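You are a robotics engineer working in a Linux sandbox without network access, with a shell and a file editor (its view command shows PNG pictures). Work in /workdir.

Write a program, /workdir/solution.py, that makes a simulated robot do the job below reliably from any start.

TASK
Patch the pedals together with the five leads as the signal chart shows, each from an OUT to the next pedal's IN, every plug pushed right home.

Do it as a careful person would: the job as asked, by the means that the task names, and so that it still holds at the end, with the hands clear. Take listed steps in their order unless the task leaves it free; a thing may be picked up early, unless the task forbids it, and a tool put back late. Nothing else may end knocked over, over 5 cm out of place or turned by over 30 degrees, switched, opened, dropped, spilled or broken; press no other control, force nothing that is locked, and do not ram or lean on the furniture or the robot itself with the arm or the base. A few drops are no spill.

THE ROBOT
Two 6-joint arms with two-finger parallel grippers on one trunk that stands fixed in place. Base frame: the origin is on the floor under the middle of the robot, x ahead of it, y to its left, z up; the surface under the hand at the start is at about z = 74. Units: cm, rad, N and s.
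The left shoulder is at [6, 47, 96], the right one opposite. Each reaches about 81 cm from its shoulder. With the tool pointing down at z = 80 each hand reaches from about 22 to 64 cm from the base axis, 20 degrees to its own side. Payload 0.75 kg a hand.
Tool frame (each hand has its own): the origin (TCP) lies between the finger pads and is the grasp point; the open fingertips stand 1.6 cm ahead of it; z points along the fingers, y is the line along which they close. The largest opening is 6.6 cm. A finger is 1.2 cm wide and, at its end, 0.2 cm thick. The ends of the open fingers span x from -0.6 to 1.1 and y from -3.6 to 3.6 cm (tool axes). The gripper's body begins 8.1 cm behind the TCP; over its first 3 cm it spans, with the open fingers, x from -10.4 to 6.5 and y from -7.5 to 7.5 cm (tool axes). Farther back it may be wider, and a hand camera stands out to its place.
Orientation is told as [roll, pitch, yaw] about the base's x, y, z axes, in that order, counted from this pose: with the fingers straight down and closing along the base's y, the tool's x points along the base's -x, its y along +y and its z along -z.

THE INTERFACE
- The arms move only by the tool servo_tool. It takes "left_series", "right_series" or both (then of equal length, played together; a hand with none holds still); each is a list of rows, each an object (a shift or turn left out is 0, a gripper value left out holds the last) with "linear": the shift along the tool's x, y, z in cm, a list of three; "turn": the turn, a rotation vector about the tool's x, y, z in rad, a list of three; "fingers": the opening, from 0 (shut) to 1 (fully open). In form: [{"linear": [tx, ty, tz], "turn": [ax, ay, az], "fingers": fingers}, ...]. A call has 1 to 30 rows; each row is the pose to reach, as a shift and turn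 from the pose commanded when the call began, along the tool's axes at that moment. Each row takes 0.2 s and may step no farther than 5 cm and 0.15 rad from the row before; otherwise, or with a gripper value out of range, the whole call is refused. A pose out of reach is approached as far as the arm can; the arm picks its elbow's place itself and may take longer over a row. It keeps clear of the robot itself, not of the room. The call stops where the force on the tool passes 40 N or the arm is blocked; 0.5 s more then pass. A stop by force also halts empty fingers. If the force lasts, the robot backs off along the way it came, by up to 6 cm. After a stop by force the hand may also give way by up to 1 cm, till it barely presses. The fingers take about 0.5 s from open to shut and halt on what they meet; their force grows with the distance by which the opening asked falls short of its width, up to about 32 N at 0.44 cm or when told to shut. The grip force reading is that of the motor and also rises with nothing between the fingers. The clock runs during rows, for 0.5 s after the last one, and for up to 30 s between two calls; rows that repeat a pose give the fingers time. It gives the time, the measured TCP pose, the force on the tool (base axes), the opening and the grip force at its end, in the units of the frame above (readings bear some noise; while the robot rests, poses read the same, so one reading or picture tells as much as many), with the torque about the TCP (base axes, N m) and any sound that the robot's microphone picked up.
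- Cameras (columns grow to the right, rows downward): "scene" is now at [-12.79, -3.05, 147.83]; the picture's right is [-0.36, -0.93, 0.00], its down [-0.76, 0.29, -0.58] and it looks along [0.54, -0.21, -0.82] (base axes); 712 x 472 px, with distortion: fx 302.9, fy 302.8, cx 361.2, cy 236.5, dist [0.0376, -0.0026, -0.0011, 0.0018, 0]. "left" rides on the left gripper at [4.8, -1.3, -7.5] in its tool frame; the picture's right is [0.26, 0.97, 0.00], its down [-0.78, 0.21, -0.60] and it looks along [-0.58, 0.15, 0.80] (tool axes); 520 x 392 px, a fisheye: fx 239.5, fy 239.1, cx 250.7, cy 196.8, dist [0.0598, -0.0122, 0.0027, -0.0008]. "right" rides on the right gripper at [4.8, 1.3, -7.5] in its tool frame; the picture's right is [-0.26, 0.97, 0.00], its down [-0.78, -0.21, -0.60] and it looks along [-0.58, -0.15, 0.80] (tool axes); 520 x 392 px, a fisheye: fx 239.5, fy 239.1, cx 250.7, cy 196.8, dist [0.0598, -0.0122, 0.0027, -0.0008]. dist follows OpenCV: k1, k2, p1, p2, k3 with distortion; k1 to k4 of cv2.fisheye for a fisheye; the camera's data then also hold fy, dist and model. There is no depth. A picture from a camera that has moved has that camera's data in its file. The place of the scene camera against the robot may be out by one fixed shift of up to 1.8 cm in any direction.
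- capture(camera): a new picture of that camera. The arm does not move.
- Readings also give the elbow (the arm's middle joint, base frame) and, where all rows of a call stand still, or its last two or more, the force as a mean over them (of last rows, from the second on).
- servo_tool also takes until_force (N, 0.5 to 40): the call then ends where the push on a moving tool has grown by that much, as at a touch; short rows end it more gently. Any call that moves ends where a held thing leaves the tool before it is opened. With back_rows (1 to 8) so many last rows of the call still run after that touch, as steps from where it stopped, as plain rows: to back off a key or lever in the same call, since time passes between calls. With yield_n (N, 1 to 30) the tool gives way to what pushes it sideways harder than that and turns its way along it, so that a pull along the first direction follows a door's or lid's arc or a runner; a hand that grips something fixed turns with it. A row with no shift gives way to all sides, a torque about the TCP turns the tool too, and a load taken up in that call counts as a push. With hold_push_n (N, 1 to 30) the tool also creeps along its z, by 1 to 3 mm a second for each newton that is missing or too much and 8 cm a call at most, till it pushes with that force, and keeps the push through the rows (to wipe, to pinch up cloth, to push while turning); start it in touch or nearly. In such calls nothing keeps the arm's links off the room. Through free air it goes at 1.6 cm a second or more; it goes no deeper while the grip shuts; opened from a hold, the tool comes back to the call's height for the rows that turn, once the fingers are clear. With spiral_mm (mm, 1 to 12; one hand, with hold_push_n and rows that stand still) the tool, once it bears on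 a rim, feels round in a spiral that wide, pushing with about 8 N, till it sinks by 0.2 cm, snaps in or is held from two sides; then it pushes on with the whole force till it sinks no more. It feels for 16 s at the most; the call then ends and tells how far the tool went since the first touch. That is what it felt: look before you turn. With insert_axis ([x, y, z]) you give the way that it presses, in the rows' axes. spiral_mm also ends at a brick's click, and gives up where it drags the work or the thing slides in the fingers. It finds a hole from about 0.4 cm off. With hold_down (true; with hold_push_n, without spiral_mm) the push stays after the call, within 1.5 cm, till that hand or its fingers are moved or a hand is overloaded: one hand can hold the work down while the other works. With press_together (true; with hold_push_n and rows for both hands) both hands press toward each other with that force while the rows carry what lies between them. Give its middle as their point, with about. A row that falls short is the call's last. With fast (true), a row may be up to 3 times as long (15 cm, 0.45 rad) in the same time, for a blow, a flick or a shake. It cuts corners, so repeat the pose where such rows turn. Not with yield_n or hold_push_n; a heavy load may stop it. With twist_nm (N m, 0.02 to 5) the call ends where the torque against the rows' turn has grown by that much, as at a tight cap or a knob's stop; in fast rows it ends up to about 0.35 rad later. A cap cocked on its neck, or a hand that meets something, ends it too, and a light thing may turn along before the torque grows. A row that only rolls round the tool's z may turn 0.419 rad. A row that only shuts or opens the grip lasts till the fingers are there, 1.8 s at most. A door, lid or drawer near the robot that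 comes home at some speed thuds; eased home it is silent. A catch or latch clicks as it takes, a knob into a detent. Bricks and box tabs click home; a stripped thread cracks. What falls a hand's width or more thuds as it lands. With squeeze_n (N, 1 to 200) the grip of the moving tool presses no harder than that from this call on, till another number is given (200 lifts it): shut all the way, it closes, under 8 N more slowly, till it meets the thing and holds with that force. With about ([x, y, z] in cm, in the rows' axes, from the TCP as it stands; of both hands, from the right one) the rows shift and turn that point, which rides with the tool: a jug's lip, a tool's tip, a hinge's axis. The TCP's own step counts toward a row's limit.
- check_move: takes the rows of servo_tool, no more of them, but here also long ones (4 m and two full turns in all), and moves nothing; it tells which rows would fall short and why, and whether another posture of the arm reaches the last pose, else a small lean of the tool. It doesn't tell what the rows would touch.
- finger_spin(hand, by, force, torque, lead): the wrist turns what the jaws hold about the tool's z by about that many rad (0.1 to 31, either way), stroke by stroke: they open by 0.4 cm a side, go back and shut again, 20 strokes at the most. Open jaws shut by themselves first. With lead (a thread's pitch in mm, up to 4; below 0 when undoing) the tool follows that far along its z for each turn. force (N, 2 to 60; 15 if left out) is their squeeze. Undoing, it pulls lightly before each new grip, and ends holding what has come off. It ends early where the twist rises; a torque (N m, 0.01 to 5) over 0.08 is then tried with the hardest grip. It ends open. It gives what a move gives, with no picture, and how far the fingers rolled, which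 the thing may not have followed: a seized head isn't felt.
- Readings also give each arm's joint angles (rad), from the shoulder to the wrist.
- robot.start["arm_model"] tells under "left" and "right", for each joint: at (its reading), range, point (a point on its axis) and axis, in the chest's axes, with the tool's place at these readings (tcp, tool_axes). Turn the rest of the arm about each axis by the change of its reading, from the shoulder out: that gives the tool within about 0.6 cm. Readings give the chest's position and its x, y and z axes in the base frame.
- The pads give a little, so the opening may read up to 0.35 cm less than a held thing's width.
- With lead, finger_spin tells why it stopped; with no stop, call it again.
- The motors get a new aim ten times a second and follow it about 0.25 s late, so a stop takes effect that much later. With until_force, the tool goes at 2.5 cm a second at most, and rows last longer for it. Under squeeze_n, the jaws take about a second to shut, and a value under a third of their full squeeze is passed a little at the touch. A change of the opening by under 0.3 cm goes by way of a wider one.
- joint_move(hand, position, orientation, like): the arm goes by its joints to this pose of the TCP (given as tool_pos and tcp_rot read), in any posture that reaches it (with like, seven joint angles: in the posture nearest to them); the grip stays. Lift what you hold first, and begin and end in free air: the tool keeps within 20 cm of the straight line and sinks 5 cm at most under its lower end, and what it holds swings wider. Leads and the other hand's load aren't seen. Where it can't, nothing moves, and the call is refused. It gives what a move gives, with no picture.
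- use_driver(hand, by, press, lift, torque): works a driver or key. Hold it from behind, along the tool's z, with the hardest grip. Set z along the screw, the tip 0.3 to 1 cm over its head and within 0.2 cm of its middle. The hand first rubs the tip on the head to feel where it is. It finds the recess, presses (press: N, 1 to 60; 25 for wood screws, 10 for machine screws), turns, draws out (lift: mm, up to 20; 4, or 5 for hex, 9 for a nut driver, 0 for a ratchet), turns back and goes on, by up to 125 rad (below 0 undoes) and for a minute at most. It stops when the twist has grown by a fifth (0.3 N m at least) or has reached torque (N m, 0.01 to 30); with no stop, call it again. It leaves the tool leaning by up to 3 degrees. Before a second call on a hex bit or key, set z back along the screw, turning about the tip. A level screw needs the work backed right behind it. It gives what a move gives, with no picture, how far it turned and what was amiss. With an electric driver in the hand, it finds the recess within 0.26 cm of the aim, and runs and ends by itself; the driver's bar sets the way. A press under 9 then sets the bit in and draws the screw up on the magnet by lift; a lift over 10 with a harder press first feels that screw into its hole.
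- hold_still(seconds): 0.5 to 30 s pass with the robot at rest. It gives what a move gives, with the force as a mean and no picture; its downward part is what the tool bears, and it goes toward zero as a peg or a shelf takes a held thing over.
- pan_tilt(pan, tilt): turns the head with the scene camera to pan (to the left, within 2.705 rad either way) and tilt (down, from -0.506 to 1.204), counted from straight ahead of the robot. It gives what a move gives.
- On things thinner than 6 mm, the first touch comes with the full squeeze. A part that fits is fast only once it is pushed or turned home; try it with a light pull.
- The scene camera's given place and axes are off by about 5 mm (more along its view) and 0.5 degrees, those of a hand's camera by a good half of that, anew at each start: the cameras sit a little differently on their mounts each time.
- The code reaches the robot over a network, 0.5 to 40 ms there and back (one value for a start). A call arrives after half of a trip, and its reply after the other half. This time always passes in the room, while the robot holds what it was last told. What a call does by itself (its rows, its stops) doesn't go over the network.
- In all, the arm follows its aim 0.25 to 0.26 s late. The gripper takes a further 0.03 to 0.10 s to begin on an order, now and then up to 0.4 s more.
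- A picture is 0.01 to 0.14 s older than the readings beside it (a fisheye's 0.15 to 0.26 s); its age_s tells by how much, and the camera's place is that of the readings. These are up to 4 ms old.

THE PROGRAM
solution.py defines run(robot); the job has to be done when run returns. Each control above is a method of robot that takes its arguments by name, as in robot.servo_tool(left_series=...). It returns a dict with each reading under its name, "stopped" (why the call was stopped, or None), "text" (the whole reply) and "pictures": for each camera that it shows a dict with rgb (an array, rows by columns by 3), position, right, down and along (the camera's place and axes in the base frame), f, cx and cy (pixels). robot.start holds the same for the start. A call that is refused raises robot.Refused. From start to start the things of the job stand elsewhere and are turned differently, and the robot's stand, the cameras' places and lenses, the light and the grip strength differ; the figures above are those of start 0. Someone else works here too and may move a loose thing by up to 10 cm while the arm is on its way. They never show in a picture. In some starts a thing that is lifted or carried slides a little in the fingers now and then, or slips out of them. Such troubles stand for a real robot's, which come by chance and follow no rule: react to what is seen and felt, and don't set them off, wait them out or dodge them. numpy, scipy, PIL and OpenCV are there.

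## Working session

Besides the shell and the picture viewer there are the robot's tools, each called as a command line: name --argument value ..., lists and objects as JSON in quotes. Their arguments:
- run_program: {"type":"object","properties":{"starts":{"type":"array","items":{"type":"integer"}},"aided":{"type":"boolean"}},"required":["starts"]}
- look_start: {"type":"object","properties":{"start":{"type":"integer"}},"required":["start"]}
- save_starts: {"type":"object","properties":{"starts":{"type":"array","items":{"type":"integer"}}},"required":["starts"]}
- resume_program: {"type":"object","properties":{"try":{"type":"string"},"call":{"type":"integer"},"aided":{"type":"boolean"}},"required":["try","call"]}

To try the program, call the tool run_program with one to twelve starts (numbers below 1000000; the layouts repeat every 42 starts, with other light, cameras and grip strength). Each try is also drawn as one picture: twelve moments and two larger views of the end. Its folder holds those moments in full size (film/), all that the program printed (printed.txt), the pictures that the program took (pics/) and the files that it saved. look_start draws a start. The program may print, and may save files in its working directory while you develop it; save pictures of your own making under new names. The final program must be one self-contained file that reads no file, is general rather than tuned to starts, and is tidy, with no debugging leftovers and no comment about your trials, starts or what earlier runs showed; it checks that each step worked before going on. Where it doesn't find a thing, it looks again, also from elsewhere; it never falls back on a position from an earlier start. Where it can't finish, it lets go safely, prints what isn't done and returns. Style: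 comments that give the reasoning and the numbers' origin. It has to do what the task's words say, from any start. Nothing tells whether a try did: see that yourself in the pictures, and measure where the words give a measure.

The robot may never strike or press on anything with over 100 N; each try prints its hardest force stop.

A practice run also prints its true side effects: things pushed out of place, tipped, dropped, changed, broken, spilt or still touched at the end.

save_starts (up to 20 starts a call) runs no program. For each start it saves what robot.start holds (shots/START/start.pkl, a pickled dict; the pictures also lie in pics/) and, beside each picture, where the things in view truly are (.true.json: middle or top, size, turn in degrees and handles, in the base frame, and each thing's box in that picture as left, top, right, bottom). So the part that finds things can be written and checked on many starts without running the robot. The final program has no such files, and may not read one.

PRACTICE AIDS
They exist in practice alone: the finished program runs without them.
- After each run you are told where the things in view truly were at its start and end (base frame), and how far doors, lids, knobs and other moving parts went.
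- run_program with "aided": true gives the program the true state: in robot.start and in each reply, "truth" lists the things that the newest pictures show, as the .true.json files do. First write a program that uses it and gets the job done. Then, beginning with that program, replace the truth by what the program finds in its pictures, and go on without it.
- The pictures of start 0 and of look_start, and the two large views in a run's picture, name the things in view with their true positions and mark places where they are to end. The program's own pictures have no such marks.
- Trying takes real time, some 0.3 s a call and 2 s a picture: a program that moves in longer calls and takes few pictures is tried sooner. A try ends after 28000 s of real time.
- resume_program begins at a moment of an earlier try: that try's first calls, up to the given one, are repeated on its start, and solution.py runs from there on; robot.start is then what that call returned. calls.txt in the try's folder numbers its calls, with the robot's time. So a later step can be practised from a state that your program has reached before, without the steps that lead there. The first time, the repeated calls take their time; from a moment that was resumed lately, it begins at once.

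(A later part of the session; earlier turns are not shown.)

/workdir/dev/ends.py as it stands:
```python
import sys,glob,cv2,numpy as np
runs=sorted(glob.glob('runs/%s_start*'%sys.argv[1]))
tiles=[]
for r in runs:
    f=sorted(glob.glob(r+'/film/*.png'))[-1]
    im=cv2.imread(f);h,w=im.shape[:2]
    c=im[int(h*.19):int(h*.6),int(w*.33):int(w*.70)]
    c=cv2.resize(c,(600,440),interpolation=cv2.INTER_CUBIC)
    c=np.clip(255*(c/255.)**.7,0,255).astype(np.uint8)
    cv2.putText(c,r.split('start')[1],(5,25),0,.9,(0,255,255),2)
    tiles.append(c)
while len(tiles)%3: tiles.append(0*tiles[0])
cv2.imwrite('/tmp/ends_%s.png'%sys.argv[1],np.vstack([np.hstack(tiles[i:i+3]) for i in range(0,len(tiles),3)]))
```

run_program --starts '[524,566,608,505,529,535,492,493,494,495,496,497]'

```text
start 524: the program ran to its end; ended at 746 s after 502 calls; force stops 6, the hardest at 40 N; side effects: none; picture: runs/049_start524/film.png
truly, at the start (base frame, cm): red patch lead middle [30.4, 30.6, 74.3]; red plug middle [39.9, 38.1, 74.6], turned -65.0 degrees; red plug middle [42.2, 33.4, 74.6], turned -64.0 degrees; yellow patch lead middle [32.7, 21.3, 74.3]; yellow plug middle [44.4, 24.2, 74.6], turned -89.0 degrees; yellow plug middle [44.5, 19.0, 74.6], turned -88.0 degrees; blue patch lead middle [28.3, -0.4, 74.5]; blue plug middle [40.2, 2.7, 74.6], turned -87.0 degrees; blue plug middle [40.1, -2.0, 74.6], turned -85.0 degrees; white patch lead middle [34.2, -3.5, 74.7]; white plug middle [44.1, -8.3, 74.7], turned 72.0 degrees; white plug middle [42.5, -11.9, 74.7], turned 38.0 degrees; green patch lead middle [22.1, -20.7, 74.3]; green plug middle [33.8, -17.8, 74.6], turned -88.0 degrees; green plug middle [34.0, -23.0, 74.6], turned -88.0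 degrees; pedalboard middle [57.0, 2.0, 78.5], turned -92.0 degrees
truly, at the end (base frame, cm): red patch lead middle [39.8, 16.3, 77.2]; red plug middle [51.1, 23.4, 78.6], turned -92.0 degrees; red plug middle [50.7, 8.6, 78.6], turned -92.0 degrees; yellow patch lead middle [39.5, 11.7, 77.1]; yellow plug middle [51.0, 17.8, 78.6], turned -92.0 degrees; yellow plug middle [50.6, 5.0, 78.6], turned -92.0 degrees; blue patch lead middle [39.9, 7.6, 76.3]; blue plug middle [50.9, 14.2, 78.6], turned -92.0 degrees; blue plug middle [50.4, -0.6, 78.6], turned -92.0 degrees; white patch lead middle [39.7, -11.6, 77.7]; white plug middle [50.3, -4.2, 78.6], turned -93.0 degrees; white plug middle [49.9, -19.0, 78.6], turned 88.0 degrees; green patch lead middle [38.9, -15.1, 76.9]; green plug middle [50.2, -9.8, 78.6], turned -92.0 degrees; green plug middle [49.8, -22.6, 78.6], turned -92.0 degrees; valve holder middle [41.5, -80.4, 75.3], turned -90.0 degrees
All five leads are patched, and every plug was seen right home.

start 566: the program ran to its end; ended at 765 s after 508 calls; force stops 7, the hardest at 40 N; side effects: none; picture: runs/049_start566/film.png
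truly, at the start (base frame, cm): red patch lead middle [30.4, 30.6, 74.3]; red plug middle [39.9, 38.1, 74.6], turned -65.0 degrees; red plug middle [42.2, 33.4, 74.6], turned -64.0 degrees; yellow patch lead middle [32.7, 21.3, 74.3]; yellow plug middle [44.4, 24.2, 74.6], turned -89.0 degrees; yellow plug middle [44.5, 19.0, 74.6], turned -88.0 degrees; blue patch lead middle [28.3, -0.4, 74.5]; blue plug middle [40.2, 2.7, 74.6], turned -87.0 degrees; blue plug middle [40.1, -2.0, 74.6], turned -85.0 degrees; white patch lead middle [34.2, -3.5, 74.7]; white plug middle [44.1, -8.3, 74.7], turned 72.0 degrees; white plug middle [42.5, -11.9, 74.7], turned 38.0 degrees; green patch lead middle [22.1, -20.7, 74.3]; green plug middle [33.8, -17.8, 74.6], turned -88.0 degrees; green plug middle [34.0, -23.0, 74.6], turned -88.0 degrees; pedalboard middle [57.0, 2.0, 78.5], turned -92.0 degrees
truly, at the end (base frame, cm): red patch lead middle [39.8, 16.3, 77.2]; red plug middle [51.1, 23.4, 78.6], turned -91.0 degrees; red plug middle [50.7, 8.6, 78.6], turned -92.0 degrees; yellow patch lead middle [39.5, 11.7, 77.1]; yellow plug middle [51.0, 17.8, 78.6], turned -91.0 degrees; yellow plug middle [50.6, 5.0, 78.6], turned -92.0 degrees; blue patch lead middle [40.1, 7.7, 76.3]; blue plug middle [50.9, 14.2, 78.6], turned -92.0 degrees; blue plug middle [50.4, -0.6, 78.6], turned -92.0 degrees; white patch lead middle [39.7, -15.8, 77.5]; white plug middle [50.2, -9.8, 78.6], turned 89.0 degrees; white plug middle [49.8, -22.6, 78.6], turned 88.0 degrees; green patch lead middle [39.2, -11.2, 76.7]; green plug middle [50.3, -4.2, 78.6], turned -91.0 degrees; green plug middle [49.9, -19.0, 78.6], turned -92.0 degrees; valve holder middle [41.5, -80.4, 75.3],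 turned -90.0 degrees
All five leads are patched, and every plug was seen right home.

start 608: the program ran to its end; ended at 777 s after 525 calls; force stops 5, the hardest at 40 N; side effects: none; picture: runs/049_start608/film.png
truly, at the start (base frame, cm): red patch lead middle [30.4, 30.6, 74.3]; red plug middle [39.9, 38.1, 74.6], turned -65.0 degrees; red plug middle [42.2, 33.4, 74.6], turned -64.0 degrees; yellow patch lead middle [32.7, 21.3, 74.3]; yellow plug middle [44.4, 24.2, 74.6], turned -89.0 degrees; yellow plug middle [44.5, 19.0, 74.6], turned -88.0 degrees; blue patch lead middle [28.3, -0.4, 74.5]; blue plug middle [40.2, 2.7, 74.6], turned -87.0 degrees; blue plug middle [40.1, -2.0, 74.6], turned -85.0 degrees; white patch lead middle [34.2, -3.5, 74.7]; white plug middle [44.1, -8.3, 74.7], turned 72.0 degrees; white plug middle [42.5, -11.9, 74.7], turned 38.0 degrees; green patch lead middle [22.1, -20.7, 74.3]; green plug middle [33.8, -17.8, 74.6], turned -88.0 degrees; green plug middle [34.0, -23.0, 74.6], turned -88.0 degrees; pedalboard middle [57.0, 2.0, 78.5], turned -92.0 degrees
truly, at the end (base frame, cm): red patch lead middle [39.9, 16.1, 77.0]; red plug middle [51.2, 23.4, 78.6], turned -92.0 degrees; red plug middle [50.7, 8.6, 78.6], turned -92.0 degrees; yellow patch lead middle [39.6, 11.7, 77.1]; yellow plug middle [51.0, 17.8, 78.6], turned -92.0 degrees; yellow plug middle [50.6, 5.0, 78.6], turned -92.0 degrees; blue patch lead middle [39.8, 7.4, 76.4]; blue plug middle [50.8, 14.2, 78.6], turned -91.0 degrees; blue plug middle [50.4, -0.6, 78.6], turned -92.0 degrees; white patch lead middle [39.7, -15.8, 77.5]; white plug middle [50.2, -9.8, 78.6], turned 89.0 degrees; white plug middle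 [49.8, -22.6, 78.6], turned 88.0 degrees; green patch lead middle [39.2, -11.3, 76.6]; green plug middle [50.3, -4.2, 78.6], turned -91.0 degrees; green plug middle [49.9, -19.0, 78.6], turned -92.0 degrees
All five leads are patched, and every plug was seen right home.

start 505: the program ran to its end; ended at 712 s after 496 calls; force stops 0; side effects: none; picture: runs/049_start505/film.png
truly, at the start (base frame, cm): red patch lead middle [20.5, 34.0, 74.3]; red plug middle [31.3, 39.6, 74.6], turned -75.0 degrees; red plug middle [32.6, 34.6, 74.6], turned -75.0 degrees; yellow patch lead middle [25.0, 24.5, 74.3]; yellow plug middle [37.1, 24.1, 74.6], turned -104.0 degrees; yellow plug middle [35.8, 19.1, 74.6], turned -104.0 degrees; blue patch lead middle [22.2, 3.2, 74.5]; blue plug middle [31.7, 10.6, 74.6], turned -64.0 degrees; blue plug middle [33.9, 5.9, 74.6], turned -64.0 degrees; white patch lead middle [19.9, 0.4, 74.4]; white plug middle [31.9, 0.9, 74.6], turned -98.0 degrees; white plug middle [31.1, -4.3, 74.6], turned -101.0 degrees; green patch lead middle [24.8, -20.2, 74.3]; green plug middle [33.6, -11.9, 74.6], turned -59.0 degrees; green plug middle [36.3, -16.4, 74.6], turned -59.0 degrees; pedalboard middle [49.6, 11.5, 78.5], turned -92.0 degrees
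truly, at the end (base frame, cm): red patch lead middle [32.5, 25.9, 77.2]; red plug middle [44.0, 32.9, 78.6], turned -92.0 degrees; red plug middle [43.4, 18.2, 78.6], turned -92.0 degrees; yellow patch lead middle [32.3, 21.4, 76.7]; yellow plug middle [43.7, 27.3, 78.6], turned -92.0 degrees; yellow plug middle [43.2, 14.6, 78.6], turned -93.0 degrees; blue patch lead middle [32.2, 16.9, 77.0]; blue plug middle [43.6, 23.7, 78.6], turned -92.0 degrees; blue plug middle [43.0, 9.0, 78.6], turned -93.0 degrees; white patch lead middle [31.7, -1.6, 76.4]; white plug middle [42.8, 5.4, 78.6], turned -92.0 degrees; white plug middle [42.2, -9.4, 78.6], turned -93.0 degrees; green patch lead middle [31.1, -6.1, 77.2]; green plug middle [42.6, -0.2, 78.6], turned -92.0 degrees; green plug middle [42.1, -13.0, 78.6], turned -93.0 degrees; valve holder middle [36.5, -75.4, 75.3], turned -90.0 degrees
All five leads are patched, and every plug was seen right home.

start 529: the program ran to its end; ended at 813 s after 519 calls; force stops 0; side effects: none; picture: runs/049_start529/film.png
truly, at the start (base frame, cm): red patch lead middle [21.2, 9.9, 74.4]; red plug middle [32.9, 13.5, 74.6], turned -86.0 degrees; red plug middle [33.1, 8.1, 74.7], turned -85.0 degrees; yellow patch lead middle [30.4, 7.2, 74.3]; yellow plug middle [42.1, 10.1, 74.6], turned -89.0 degrees; yellow plug middle [42.2, 4.9, 74.6], turned -89.0 degrees; blue patch lead middle [28.4, -10.8, 74.5]; blue plug middle [37.9, -3.2, 74.6], turned -62.0 degrees; blue plug middle [40.1, -7.7, 74.7], turned -63.0 degrees; white patch lead middle [28.7, -14.4, 74.5]; white plug middle [41.4, -15.3, 74.6], turned -105.0 degrees; white plug middle [38.6, -20.4, 74.6], turned -104.0 degrees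; green patch lead middle [21.2, -34.1, 74.3]; green plug middle [32.3, -29.4, 74.6], turned -79.0 degrees; green plug middle [33.3, -34.5, 74.6], turned -79.0 degrees; pedalboard middle [54.7, -1.9, 78.5], turned -88.0 degrees
truly, at the end (base frame, cm): red patch lead middle [36.9, 11.3, 76.5]; red plug middle [47.5, 19.1, 78.6], turned -88.0 degrees; red plug middle [48.0, 4.3, 78.6], turned -89.0 degrees; yellow patch lead middle [37.1, 7.7, 76.5]; yellow plug middle [47.7, 13.5, 78.6], turned -88.0 degrees; yellow plug middle [48.1, 0.7, 78.6], turned -88.0 degrees; blue patch lead middle [37.0, 2.3, 76.8]; blue plug middle [47.8, 9.9, 78.6], turned -88.0 degrees; blue plug middle [48.3, -4.9, 78.6], turned -89.0 degrees; white patch lead middle [37.7, -20.9, 76.4]; white plug middle [48.5, -14.1, 78.6], turned -88.0 degrees; white plug middle [48.9, -26.9, 78.6], turned -88.0 degrees; green patch lead middle [38.4, -16.2, 78.1]; green plug middle [48.9, -23.3, 78.6], turned -89.0 degrees; green plug middle [48.4, -8.5, 78.6], turned -88.0 degrees; scrap tray middle [36.5, 75.3, 75.5], turned -90.0 degrees
All five leads are patched, and every plug was seen right home.

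start 535: the program ran to its end; ended at 790 s after 513 calls; force stops 5, the hardest at 40 N; side effects: none; picture: runs/049_start535/film.png
truly, at the start (base frame, cm): red patch lead middle [35.8, 49.8, 74.3]; red plug middle [47.8, 47.9, 74.6], turned -111.0 degrees; red plug middle [45.9, 43.1, 74.6], turned -111.0 degrees; yellow patch lead middle [32.6, 16.8, 74.3]; yellow plug middle [40.5, 25.9, 74.6], turned -53.0 degrees; yellow plug middle [43.6, 21.8, 74.6], turned -53.0 degrees; blue patch lead middle [31.7, 9.8, 74.7]; blue plug middle [43.3, 13.6, 74.6], turned -90.0 degrees; blue plug middle [43.3, 8.4, 74.6], turned -89.0 degrees; white patch lead middle [25.0, 1.4, 74.3]; white plug middle [34.8, 8.4, 74.6], turned -67.0 degrees; white plug middle [36.9, 3.6, 74.6], turned -67.0 degrees; green patch lead middle [29.2, -9.8, 74.3]; green plug middle [40.5, -14.0, 74.6], turned -123.0 degrees; green plug middle [37.7, -18.4, 74.6], turned -122.0 degrees; pedalboard middle [56.2, 11.1, 78.5], turned -91.0 degrees
truly, at the end (base frame, cm): red patch lead middle [38.9, 25.0, 76.7]; red plug middle [50.0, 32.3, 78.6], turned -90.0 degrees; red plug middle [49.8, 17.6, 78.6], turned -91.0 degrees; yellow patch lead middle [38.9, 20.6, 76.4]; yellow plug middle [49.9, 26.7, 78.6], turned -90.0 degrees; yellow plug middle [49.8, 13.9, 78.6], turned -91.0 degrees; blue patch lead middle [38.4, -7.7, 76.9]; blue plug middle [49.7, -0.9, 78.6], turned -90.0 degrees; blue plug middle [49.6, -13.6, 78.6], turned -91.0 degrees; white patch lead middle [38.8, 15.9, 77.1]; white plug middle [49.9, 23.1, 78.6], turned -90.0 degrees; white plug middle [49.8, 8.3, 78.6], turned -90.0 degrees; green patch lead middle [38.7, -2.5, 76.8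]; green plug middle [49.7, 4.7, 78.6], turned -90.0 degrees; green plug middle [49.6, -10.0, 78.6], turned -91.0 degrees; valve holder middle [41.5, -70.4, 75.3], turned -90.0 degrees
All five leads are patched, and every plug was seen right home.

start 492: the program ran to its end; ended at 740 s after 505 calls; force stops 0; side effects: none; picture: runs/049_start492/film.png
truly, at the start (base frame, cm): red patch lead middle [20.5, 31.3, 74.3]; red plug middle [32.6, 31.6, 74.6], turned -101.0 degrees; red plug middle [31.6, 26.5, 74.6], turned -101.0 degrees; yellow patch lead middle [19.9, 8.9, 74.5]; yellow plug middle [31.0, 13.5, 74.6], turned -78.0 degrees; yellow plug middle [31.7, 9.9, 74.6], turned -73.0 degrees; blue patch lead middle [22.1, 3.0, 74.3]; blue plug middle [34.2, 3.7, 74.6], turned -95.0 degrees; blue plug middle [33.4, -1.0, 74.6], turned -100.0 degrees; white patch lead middle [23.1, -11.8, 74.3]; white plug middle [33.9, -6.4, 74.6], turned -76.0 degrees; white plug middle [35.2, -11.5, 74.6], turned -76.0 degrees; green patch lead middle [20.0, -29.6, 74.3]; green plug middle [31.7, -26.6, 74.6], turned -87.0 degrees; green plug middle [31.9, -31.8, 74.6], turned -87.0 degrees; pedalboard middle [49.7, -2.0, 78.5], turned -87.0 degrees
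truly, at the end (base frame, cm): red patch lead middle [31.4, 10.7, 77.2]; red plug middle [42.1, 18.8, 78.6], turned -86.0 degrees; red plug middle [42.9, 4.0, 78.6], turned -87.0 degrees; yellow patch lead middle [31.7, 6.2, 76.6]; yellow plug middle [42.5, 13.2, 78.6], turned -87.0 degrees; yellow plug middle [43.1, 0.4, 78.6], turned -87.0 degrees; blue patch lead middle [32.0, 1.8, 76.9]; blue plug middle [42.6, 9.6, 78.6], turned -87.0 degrees; blue plug middle [43.4, -5.1, 78.6], turned -87.0 degrees; white patch lead middle [32.9, -16.8, 77.2]; white plug middle [43.6, -8.8, 78.6], turned -87.0 degrees; white plug middle [44.3, -23.5, 78.6], turned -87.0 degrees; green patch lead middle [33.0, -21.3, 77.0]; green plug middle [43.9, -14.4, 78.6], turned -87.0 degrees; green plug middle [44.5, -27.1, 78.6], turned -87.0 degrees; scrap tray middle [31.5, 80.3, 75.5], turned -90.0 degrees
All five leads are patched, and every plug was seen right home.

start 493: the program ran to its end; ended at 883 s after 566 calls; force stops 4, the hardest at 40 N; side effects: none; picture: runs/049_start493/film.png
truly, at the start (base frame, cm): red patch lead middle [35.8, 49.8, 74.3]; red plug middle [47.8, 47.9, 74.6], turned -111.0 degrees; red plug middle [45.9, 43.1, 74.6], turned -111.0 degrees; yellow patch lead middle [32.7, 16.8, 74.3]; yellow plug middle [40.5, 25.9, 74.6], turned -53.0 degrees; yellow plug middle [43.6, 21.8, 74.6], turned -53.0 degrees; blue patch lead middle [31.7, 9.8, 74.7]; blue plug middle [43.3, 13.6, 74.6], turned -90.0 degrees; blue plug middle [43.3, 8.4, 74.6], turned -90.0 degrees; white patch lead middle [25.0, 1.4, 74.3]; white plug middle [34.8, 8.3, 74.6], turned -67.0 degrees; white plug middle [36.9, 3.6, 74.6], turned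 -67.0 degrees; green patch lead middle [29.2, -9.8, 74.3]; green plug middle [40.5, -14.0, 74.6], turned -123.0 degrees; green plug middle [37.7, -18.4, 74.6], turned -122.0 degrees; pedalboard middle [56.2, 11.1, 78.5], turned -91.0 degrees
truly, at the end (base frame, cm): red patch lead middle [38.9, 24.9, 76.7]; red plug middle [49.9, 32.3, 78.6], turned -90.0 degrees; red plug middle [49.8, 17.5, 78.6], turned -91.0 degrees; yellow patch lead middle [38.8, 20.5, 76.5]; yellow plug middle [49.9, 26.7, 78.6], turned -90.0 degrees; yellow plug middle [49.8, 13.9, 78.6], turned -91.0 degrees; blue patch lead middle [38.8, -2.6, 76.4]; blue plug middle [49.7, 4.7, 78.6], turned -90.0 degrees; blue plug middle [49.6, -10.1, 78.6], turned -91.0 degrees; white patch lead middle [38.8, 15.9, 77.1]; white plug middle [49.9, 23.1, 78.6], turned -90.0 degrees; white plug middle [49.8, 8.3, 78.6], turned -91.0 degrees; green patch lead middle [38.3, -7.1, 77.2]; green plug middle [49.7, -0.9, 78.6], turned -90.0 degrees; green plug middle [49.5, -13.6, 78.6], turned -91.0 degrees; valve holder middle [41.5, -70.4, 75.3], turned -90.0 degrees
All five leads are patched, and every plug was seen right home.

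start 494: the program ran to its end; ended at 1208 s after 768 calls; force stops 0; side effects: none; picture: runs/049_start494/film.png
truly, at the start (base frame, cm): red patch lead middle [30.8, 28.1, 74.3]; red plug middle [42.1, 32.3, 74.6], turned -82.0 degrees; red plug middle [42.9, 27.2, 74.6], turned -84.0 degrees; yellow patch lead middle [25.8, 22.7, 74.5]; yellow plug middle [37.5, 19.5, 74.6], turned -116.0 degrees; yellow plug middle [35.3, 15.4, 74.6], turned -117.0 degrees; blue patch lead middle [28.1, 2.6, 74.3]; blue plug middle [39.9, 5.2, 74.6], turned -90.0 degrees; blue plug middle [39.9, 0.0, 74.6], turned -90.0 degrees; white patch lead middle [26.7, -7.7, 74.3]; white plug middle [38.7, -9.0, 74.6], turned -109.0 degrees; white plug middle [37.0, -14.0, 74.6], turned -109.0 degrees; green patch lead middle [27.4, -20.9, 74.3]; green plug middle [39.1, -18.0, 74.6], turned -88.0 degrees; green plug middle [39.2, -23.2, 74.6], turned -88.0 degrees; pedalboard middle [55.2, 4.7, 78.5], turned -92.0 degrees
truly, at the end (base frame, cm): red patch lead middle [38.0, 19.0, 77.2]; red plug middle [49.3, 26.1, 78.6], turned -91.0 degrees; red plug middle [48.9, 11.3, 78.6], turned -92.0 degrees; yellow patch lead middle [38.0, 14.0, 76.4]; yellow plug middle [49.2, 20.5, 78.6], turned -92.0 degrees; yellow plug middle [48.8, 7.7, 78.6], turned -92.0 degrees; blue patch lead middle [37.8, 9.9, 76.9]; blue plug middle [49.1, 16.9, 78.6], turned -91.0 degrees; blue plug middle [48.7, 2.1, 78.6], turned -92.0 degrees; white patch lead middle [37.3, -8.5, 77.1]; white plug middle [48.6, -1.5, 78.6], turned -91.0 degrees; white plug middle [48.2, -16.3, 78.6], turned -92.0 degrees; green patch lead middle [37.0, -13.1, 77.0]; green plug middle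 [48.4, -7.1, 78.6], turned -91.0 degrees; green plug middle [48.1, -19.9, 78.6], turned -92.0 degrees; valve holder middle [41.5, -80.4, 75.3], turned -90.0 degrees
All five leads are patched, and every plug was seen right home.

start 495: the program ran to its end; ended at 747 s after 507 calls; force stops 0; side effects: none; picture: runs/049_start495/film.png
truly, at the start (base frame, cm): red patch lead middle [22.2, 14.3, 74.5]; red plug middle [31.7, 21.9, 74.6], turned -64.0 degrees; red plug middle [34.1, 17.1, 74.6], turned -63.0 degrees; yellow patch lead middle [19.3, 11.4, 74.4]; yellow plug middle [31.3, 9.7, 74.6], turned -110.0 degrees; yellow plug middle [29.4, 4.8, 74.6], turned -109.0 degrees; blue patch lead middle [24.9, -4.0, 74.3]; blue plug middle [36.3, 0.0, 74.6], turned -83.0 degrees; blue plug middle [37.0, -5.2, 74.6], turned -83.0 degrees; white patch lead middle [24.8, -11.6, 74.3]; white plug middle [36.8, -9.9, 74.6], turned -94.0 degrees; white plug middle [36.4, -15.1, 74.6], turned -94.0 degrees; green patch lead middle [24.4, -36.6, 74.3]; green plug middle [33.3, -28.4, 74.6], turned -60.0 degrees; green plug middle [36.0, -32.9, 74.6], turned -59.0 degrees; pedalboard middle [49.0, -4.7, 78.5], turned -90.0 degrees
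truly, at the end (base frame, cm): red patch lead middle [31.4, -0.1, 77.1]; red plug middle [42.4, 7.2, 78.6], turned -89.0 degrees; red plug middle [42.6, -7.6, 78.6], turned -90.0 degrees; yellow patch lead middle [31.4, 8.8, 77.3]; yellow plug middle [42.4, 16.4, 78.6], turned -89.0 degrees; yellow plug middle [42.5, 1.6, 78.6], turned -90.0 degrees; blue patch lead middle [31.2, 4.4, 76.9]; blue plug middle [42.4, 10.8, 78.6], turned -89.0 degrees; blue plug middle [42.5, -2.0, 78.6], turned -90.0 degrees; white patch lead middle [31.6, -18.7, 77.1]; white plug middle [42.6, -11.2, 78.6], turned -89.0 degrees; white plug middle [42.7, -26.0, 78.6], turned -90.0 degrees; green patch lead middle [31.4, -23.2, 77.2]; green plug middle [42.6, -16.8, 78.6], turned -89.0 degrees; green plug middle [42.7, -29.6, 78.6], turned -90.0 degrees; scrap tray middle [31.5, 75.3, 75.5], turned -90.0 degrees
All five leads are patched, and every plug was seen right home.

start 496: the program ran to its end; ended at 700 s after 490 calls; force stops 1, the hardest at 40 N; side effects: none; picture: runs/049_start496/film.png
truly, at the start (base frame, cm): red patch lead middle [27.7, 31.2, 74.3]; red plug middle [39.8, 30.3, 74.6], turned -107.0 degrees; red plug middle [38.3, 25.3, 74.6], turned -107.0 degrees; yellow patch lead middle [23.3, 13.9, 74.3]; yellow plug middle [35.1, 16.2, 74.6], turned -91.0 degrees; yellow plug middle [35.0, 11.0, 74.6], turned -91.0 degrees; blue patch lead middle [31.4, 4.3, 74.3]; blue plug middle [43.5, 5.5, 74.6], turned -97.0 degrees; blue plug middle [42.8, 0.4, 74.6], turned -97.0 degrees; white patch lead middle [28.4, -9.6, 74.3]; white plug middle [39.1, -4.0, 74.6], turned -75.0 degrees; white plug middle [40.4, -9.1, 74.6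], turned -75.0 degrees; green patch lead middle [31.7, -26.9, 74.3]; green plug middle [42.1, -21.0, 74.6], turned -73.0 degrees; green plug middle [43.7, -26.0, 74.6], turned -73.0 degrees; pedalboard middle [56.5, 6.4, 78.5], turned -91.0 degrees
truly, at the end (base frame, cm): red patch lead middle [39.2, 20.5, 77.4]; red plug middle [50.5, 27.7, 78.6], turned -91.0 degrees; red plug middle [50.2, 12.9, 78.6], turned -92.0 degrees; yellow patch lead middle [39.1, 16.0, 76.9]; yellow plug middle [50.4, 22.1, 78.6], turned -91.0 degrees; yellow plug middle [50.1, 9.3, 78.6], turned -91.0 degrees; blue patch lead middle [39.0, 11.4, 77.1]; blue plug middle [50.3, 18.5, 78.6], turned -91.0 degrees; blue plug middle [49.9, 3.7, 78.6], turned -92.0 degrees; white patch lead middle [38.8, -6.9, 77.1]; white plug middle [49.9, 0.1, 78.6], turned -91.0 degrees; white plug middle [49.7, -14.7, 78.6], turned -91.0 degrees; green patch lead middle [38.4, -11.5, 77.1]; green plug middle [49.8, -5.5, 78.6], turned -91.0 degrees; green plug middle [49.6, -18.3, 78.6], turned -92.0 degrees; valve holder middle [41.5, -80.4, 75.3], turned -90.0 degrees
All five leads are patched, and every plug was seen right home.

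start 497: the program ran to its end; ended at 679 s after 481 calls; force stops 0; side effects: none; picture: runs/049_start497/film.png
truly, at the start (base frame, cm): red patch lead middle [27.6, 30.0, 74.3]; red plug middle [39.7, 30.5, 74.6], turned -100.0 degrees; red plug middle [38.8, 25.4, 74.6], turned -100.0 degrees; yellow patch lead middle [34.1, 11.6, 74.3]; yellow plug middle [44.7, 17.5, 74.6], turned -73.0 degrees; yellow plug middle [46.1, 12.5, 74.6], turned -73.0 degrees; blue patch lead middle [32.9, -1.3, 74.3]; blue plug middle [42.9, 5.6, 74.6], turned -68.0 degrees; blue plug middle [44.9, 0.7, 74.6], turned -68.0 degrees; white patch lead middle [35.2, -9.9, 74.3]; white plug middle [47.1, -8.0, 74.6], turned -93.0 degrees; white plug middle [46.9, -13.2, 74.6], turned -93.0 degrees; green patch lead middle [35.9, -30.0, 74.3]; green plug middle [45.0, -22.2, 74.6], turned -61.0 degrees; green plug middle [47.5, -26.7, 74.6], turned -61.0 degrees; pedalboard middle [59.5, 3.6, 78.5], turned -89.0 degrees
truly, at the end (base frame, cm): red patch lead middle [41.7, 17.0, 77.3]; red plug middle [52.7, 24.7, 78.6], turned -88.0 degrees; red plug middle [52.9, 9.9, 78.6], turned -89.0 degrees; yellow patch lead middle [41.7, 12.7, 76.8]; yellow plug middle [52.8, 19.1, 78.6], turned -89.0 degrees; yellow plug middle [53.0, 6.3, 78.6], turned -89.0 degrees; blue patch lead middle [41.8, 8.1, 77.2]; blue plug middle [52.8, 15.5, 78.6], turned -89.0 degrees; blue plug middle [53.0, 0.7, 78.6], turned -90.0 degrees; white patch lead middle [42.2, -10.5, 77.1]; white plug middle [53.1, -2.9, 78.6], turned -89.0 degrees; white plug middle [53.4, -17.7, 78.6], turned -90.0 degrees; green patch lead middle [42.0, -15.0, 77.2]; green plug middle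 [53.2, -8.5, 78.6], turned -89.0 degrees; green plug middle [53.4, -21.3, 78.6], turned -89.0 degrees
All five leads are patched, and every plug was seen right home.
```

```bash
cd /workdir && ls -la solution.py && python -c "import ast;ast.parse(open('solution.py').read());print('parses')" && wc -l solution.py && grep -nE "open\(|truth|pickle|imwrite|\.save\(|np\.load" solution.py; ls -d runs/049_* ; python dev/ends.py 049; ls -la /tmp/ends_049.png
```

```text
-rw-r--r-- 1 agent agent 97587 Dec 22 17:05 solution.py
parses
1816 solution.py
runs/049_start492
runs/049_start493
runs/049_start494
runs/049_start495
runs/049_start496
runs/049_start497
runs/049_start505
runs/049_start524
runs/049_start529
runs/049_start535
runs/049_start566
runs/049_start608
-rw-r--r-- 1 agent agent 2893540 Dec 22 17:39 /tmp/ends_049.png
```

View /tmp/ends_049.png

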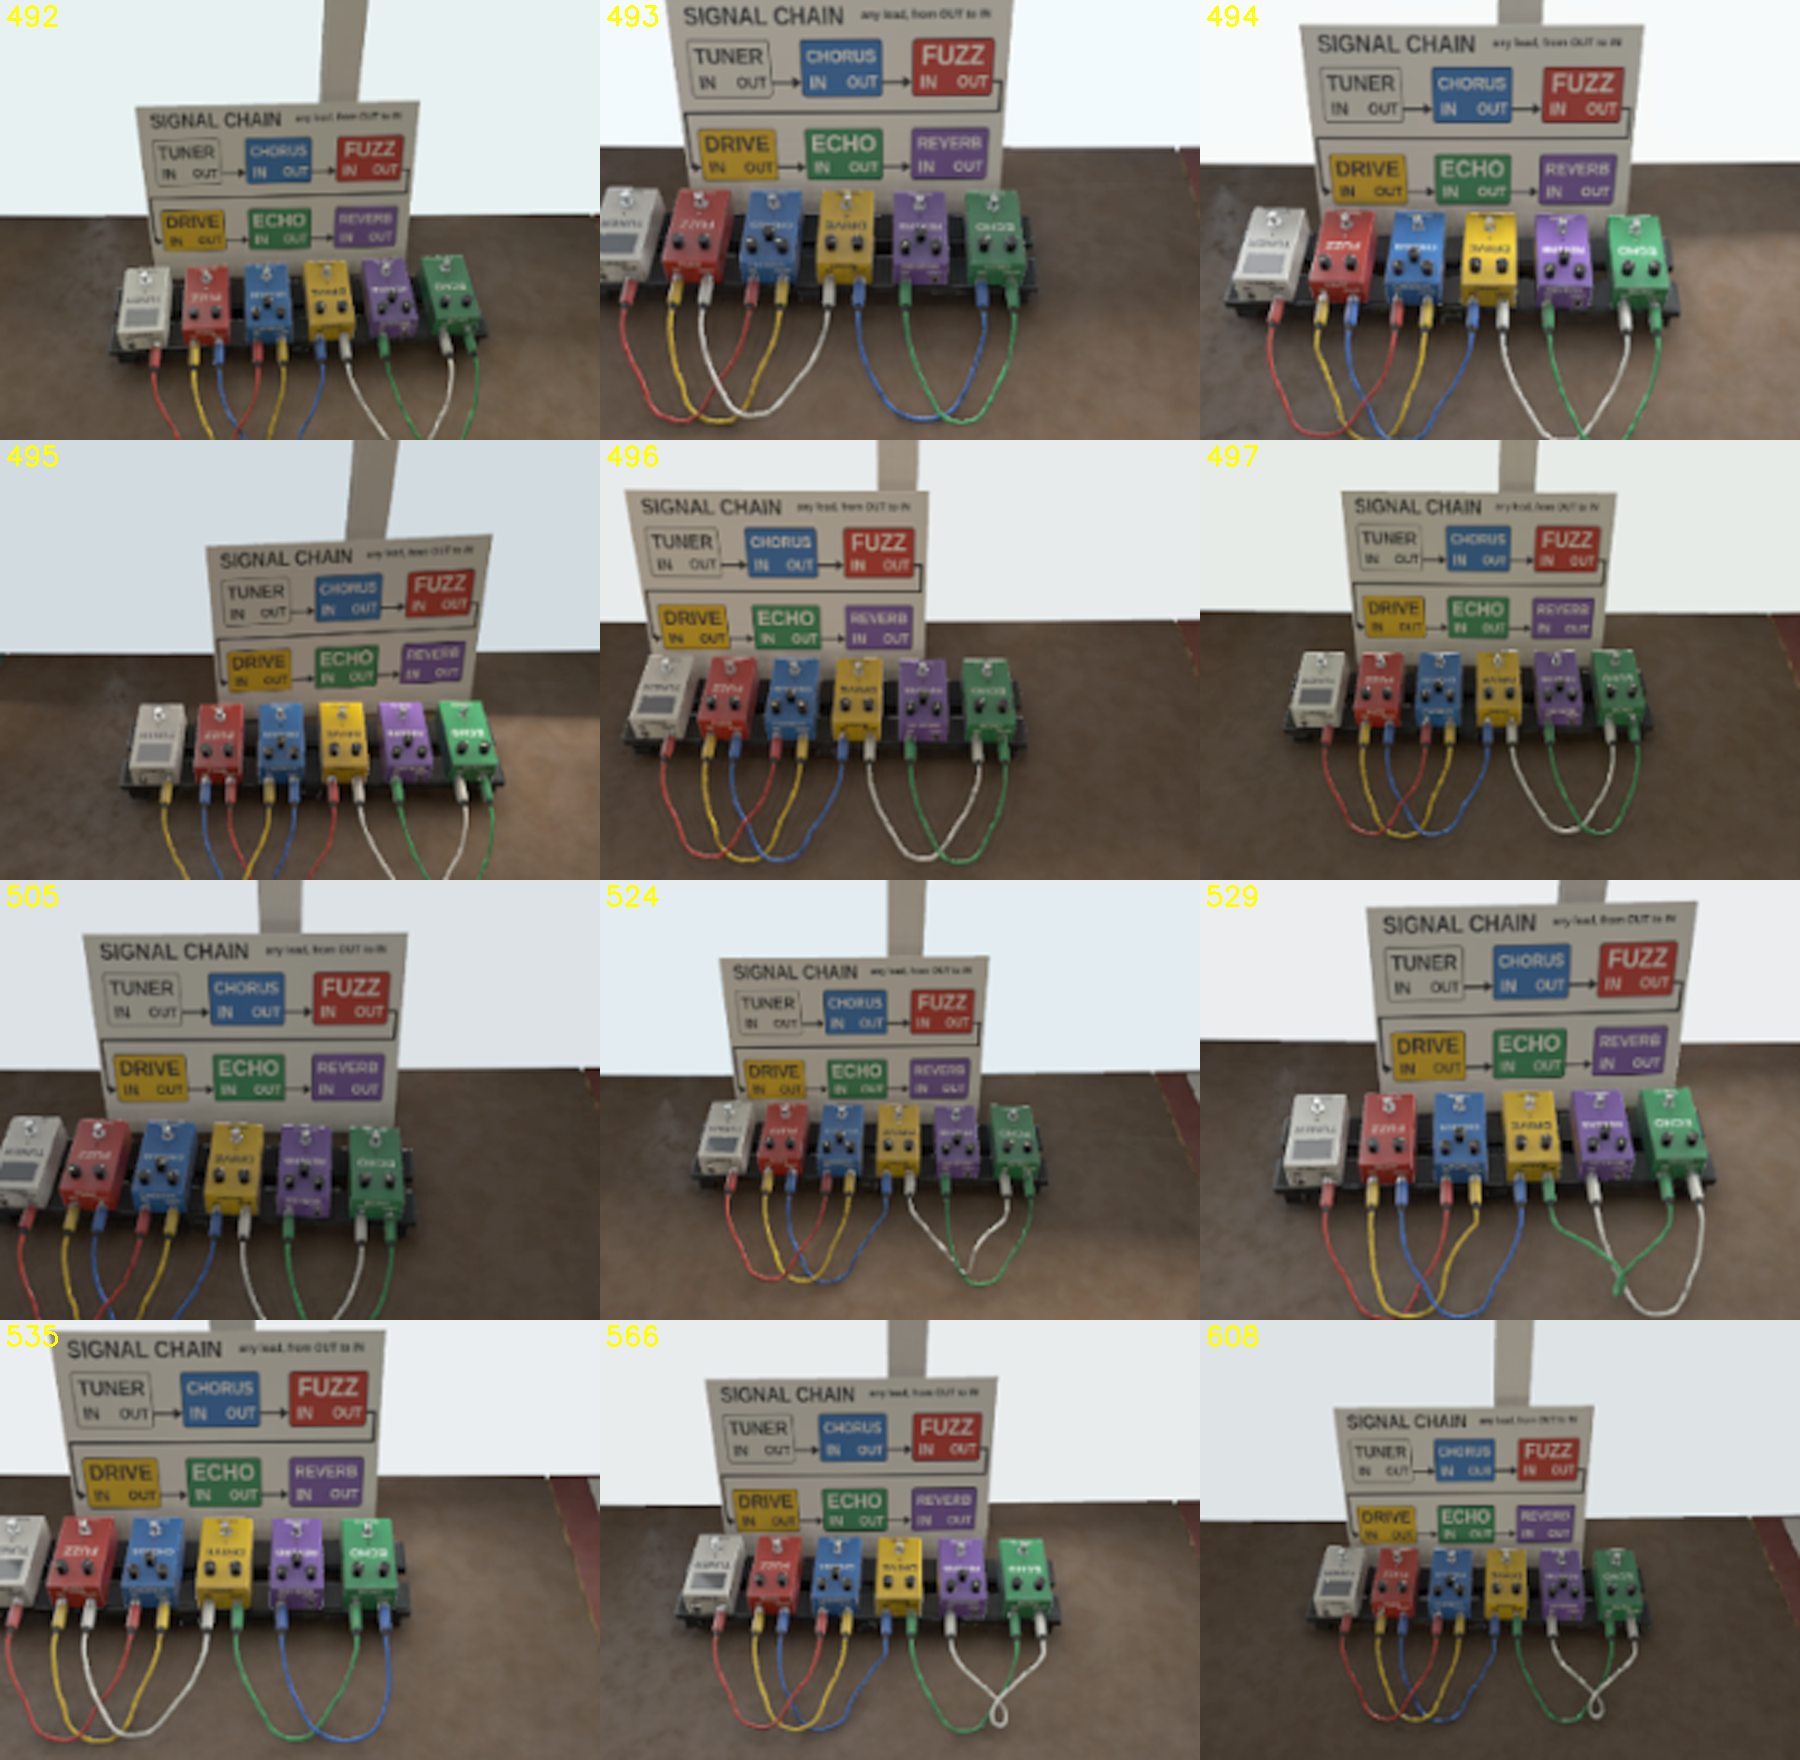

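```bash
cd /workdir && for d in runs/049_*; do echo "== $d"; tail -n 25 $d/printed.txt | cut -c1-220; done
```

```text
== runs/049_start492
All five leads are patched, and every plug was seen right home.
== runs/049_start493
All five leads are patched, and every plug was seen right home.
== runs/049_start494
All five leads are patched, and every plug was seen right home.
== runs/049_start495
All five leads are patched, and every plug was seen right home.
== runs/049_start496
All five leads are patched, and every plug was seen right home.
== runs/049_start497
All five leads are patched, and every plug was seen right home.
== runs/049_start505
All five leads are patched, and every plug was seen right home.
== runs/049_start524
All five leads are patched, and every plug was seen right home.
== runs/049_start529
All five leads are patched, and every plug was seen right home.
== runs/049_start535
All five leads are patched, and every plug was seen right home.
== runs/049_start566
All five leads are patched, and every plug was seen right home.
== runs/049_start608
All five leads are patched, and every plug was seen right home.
```

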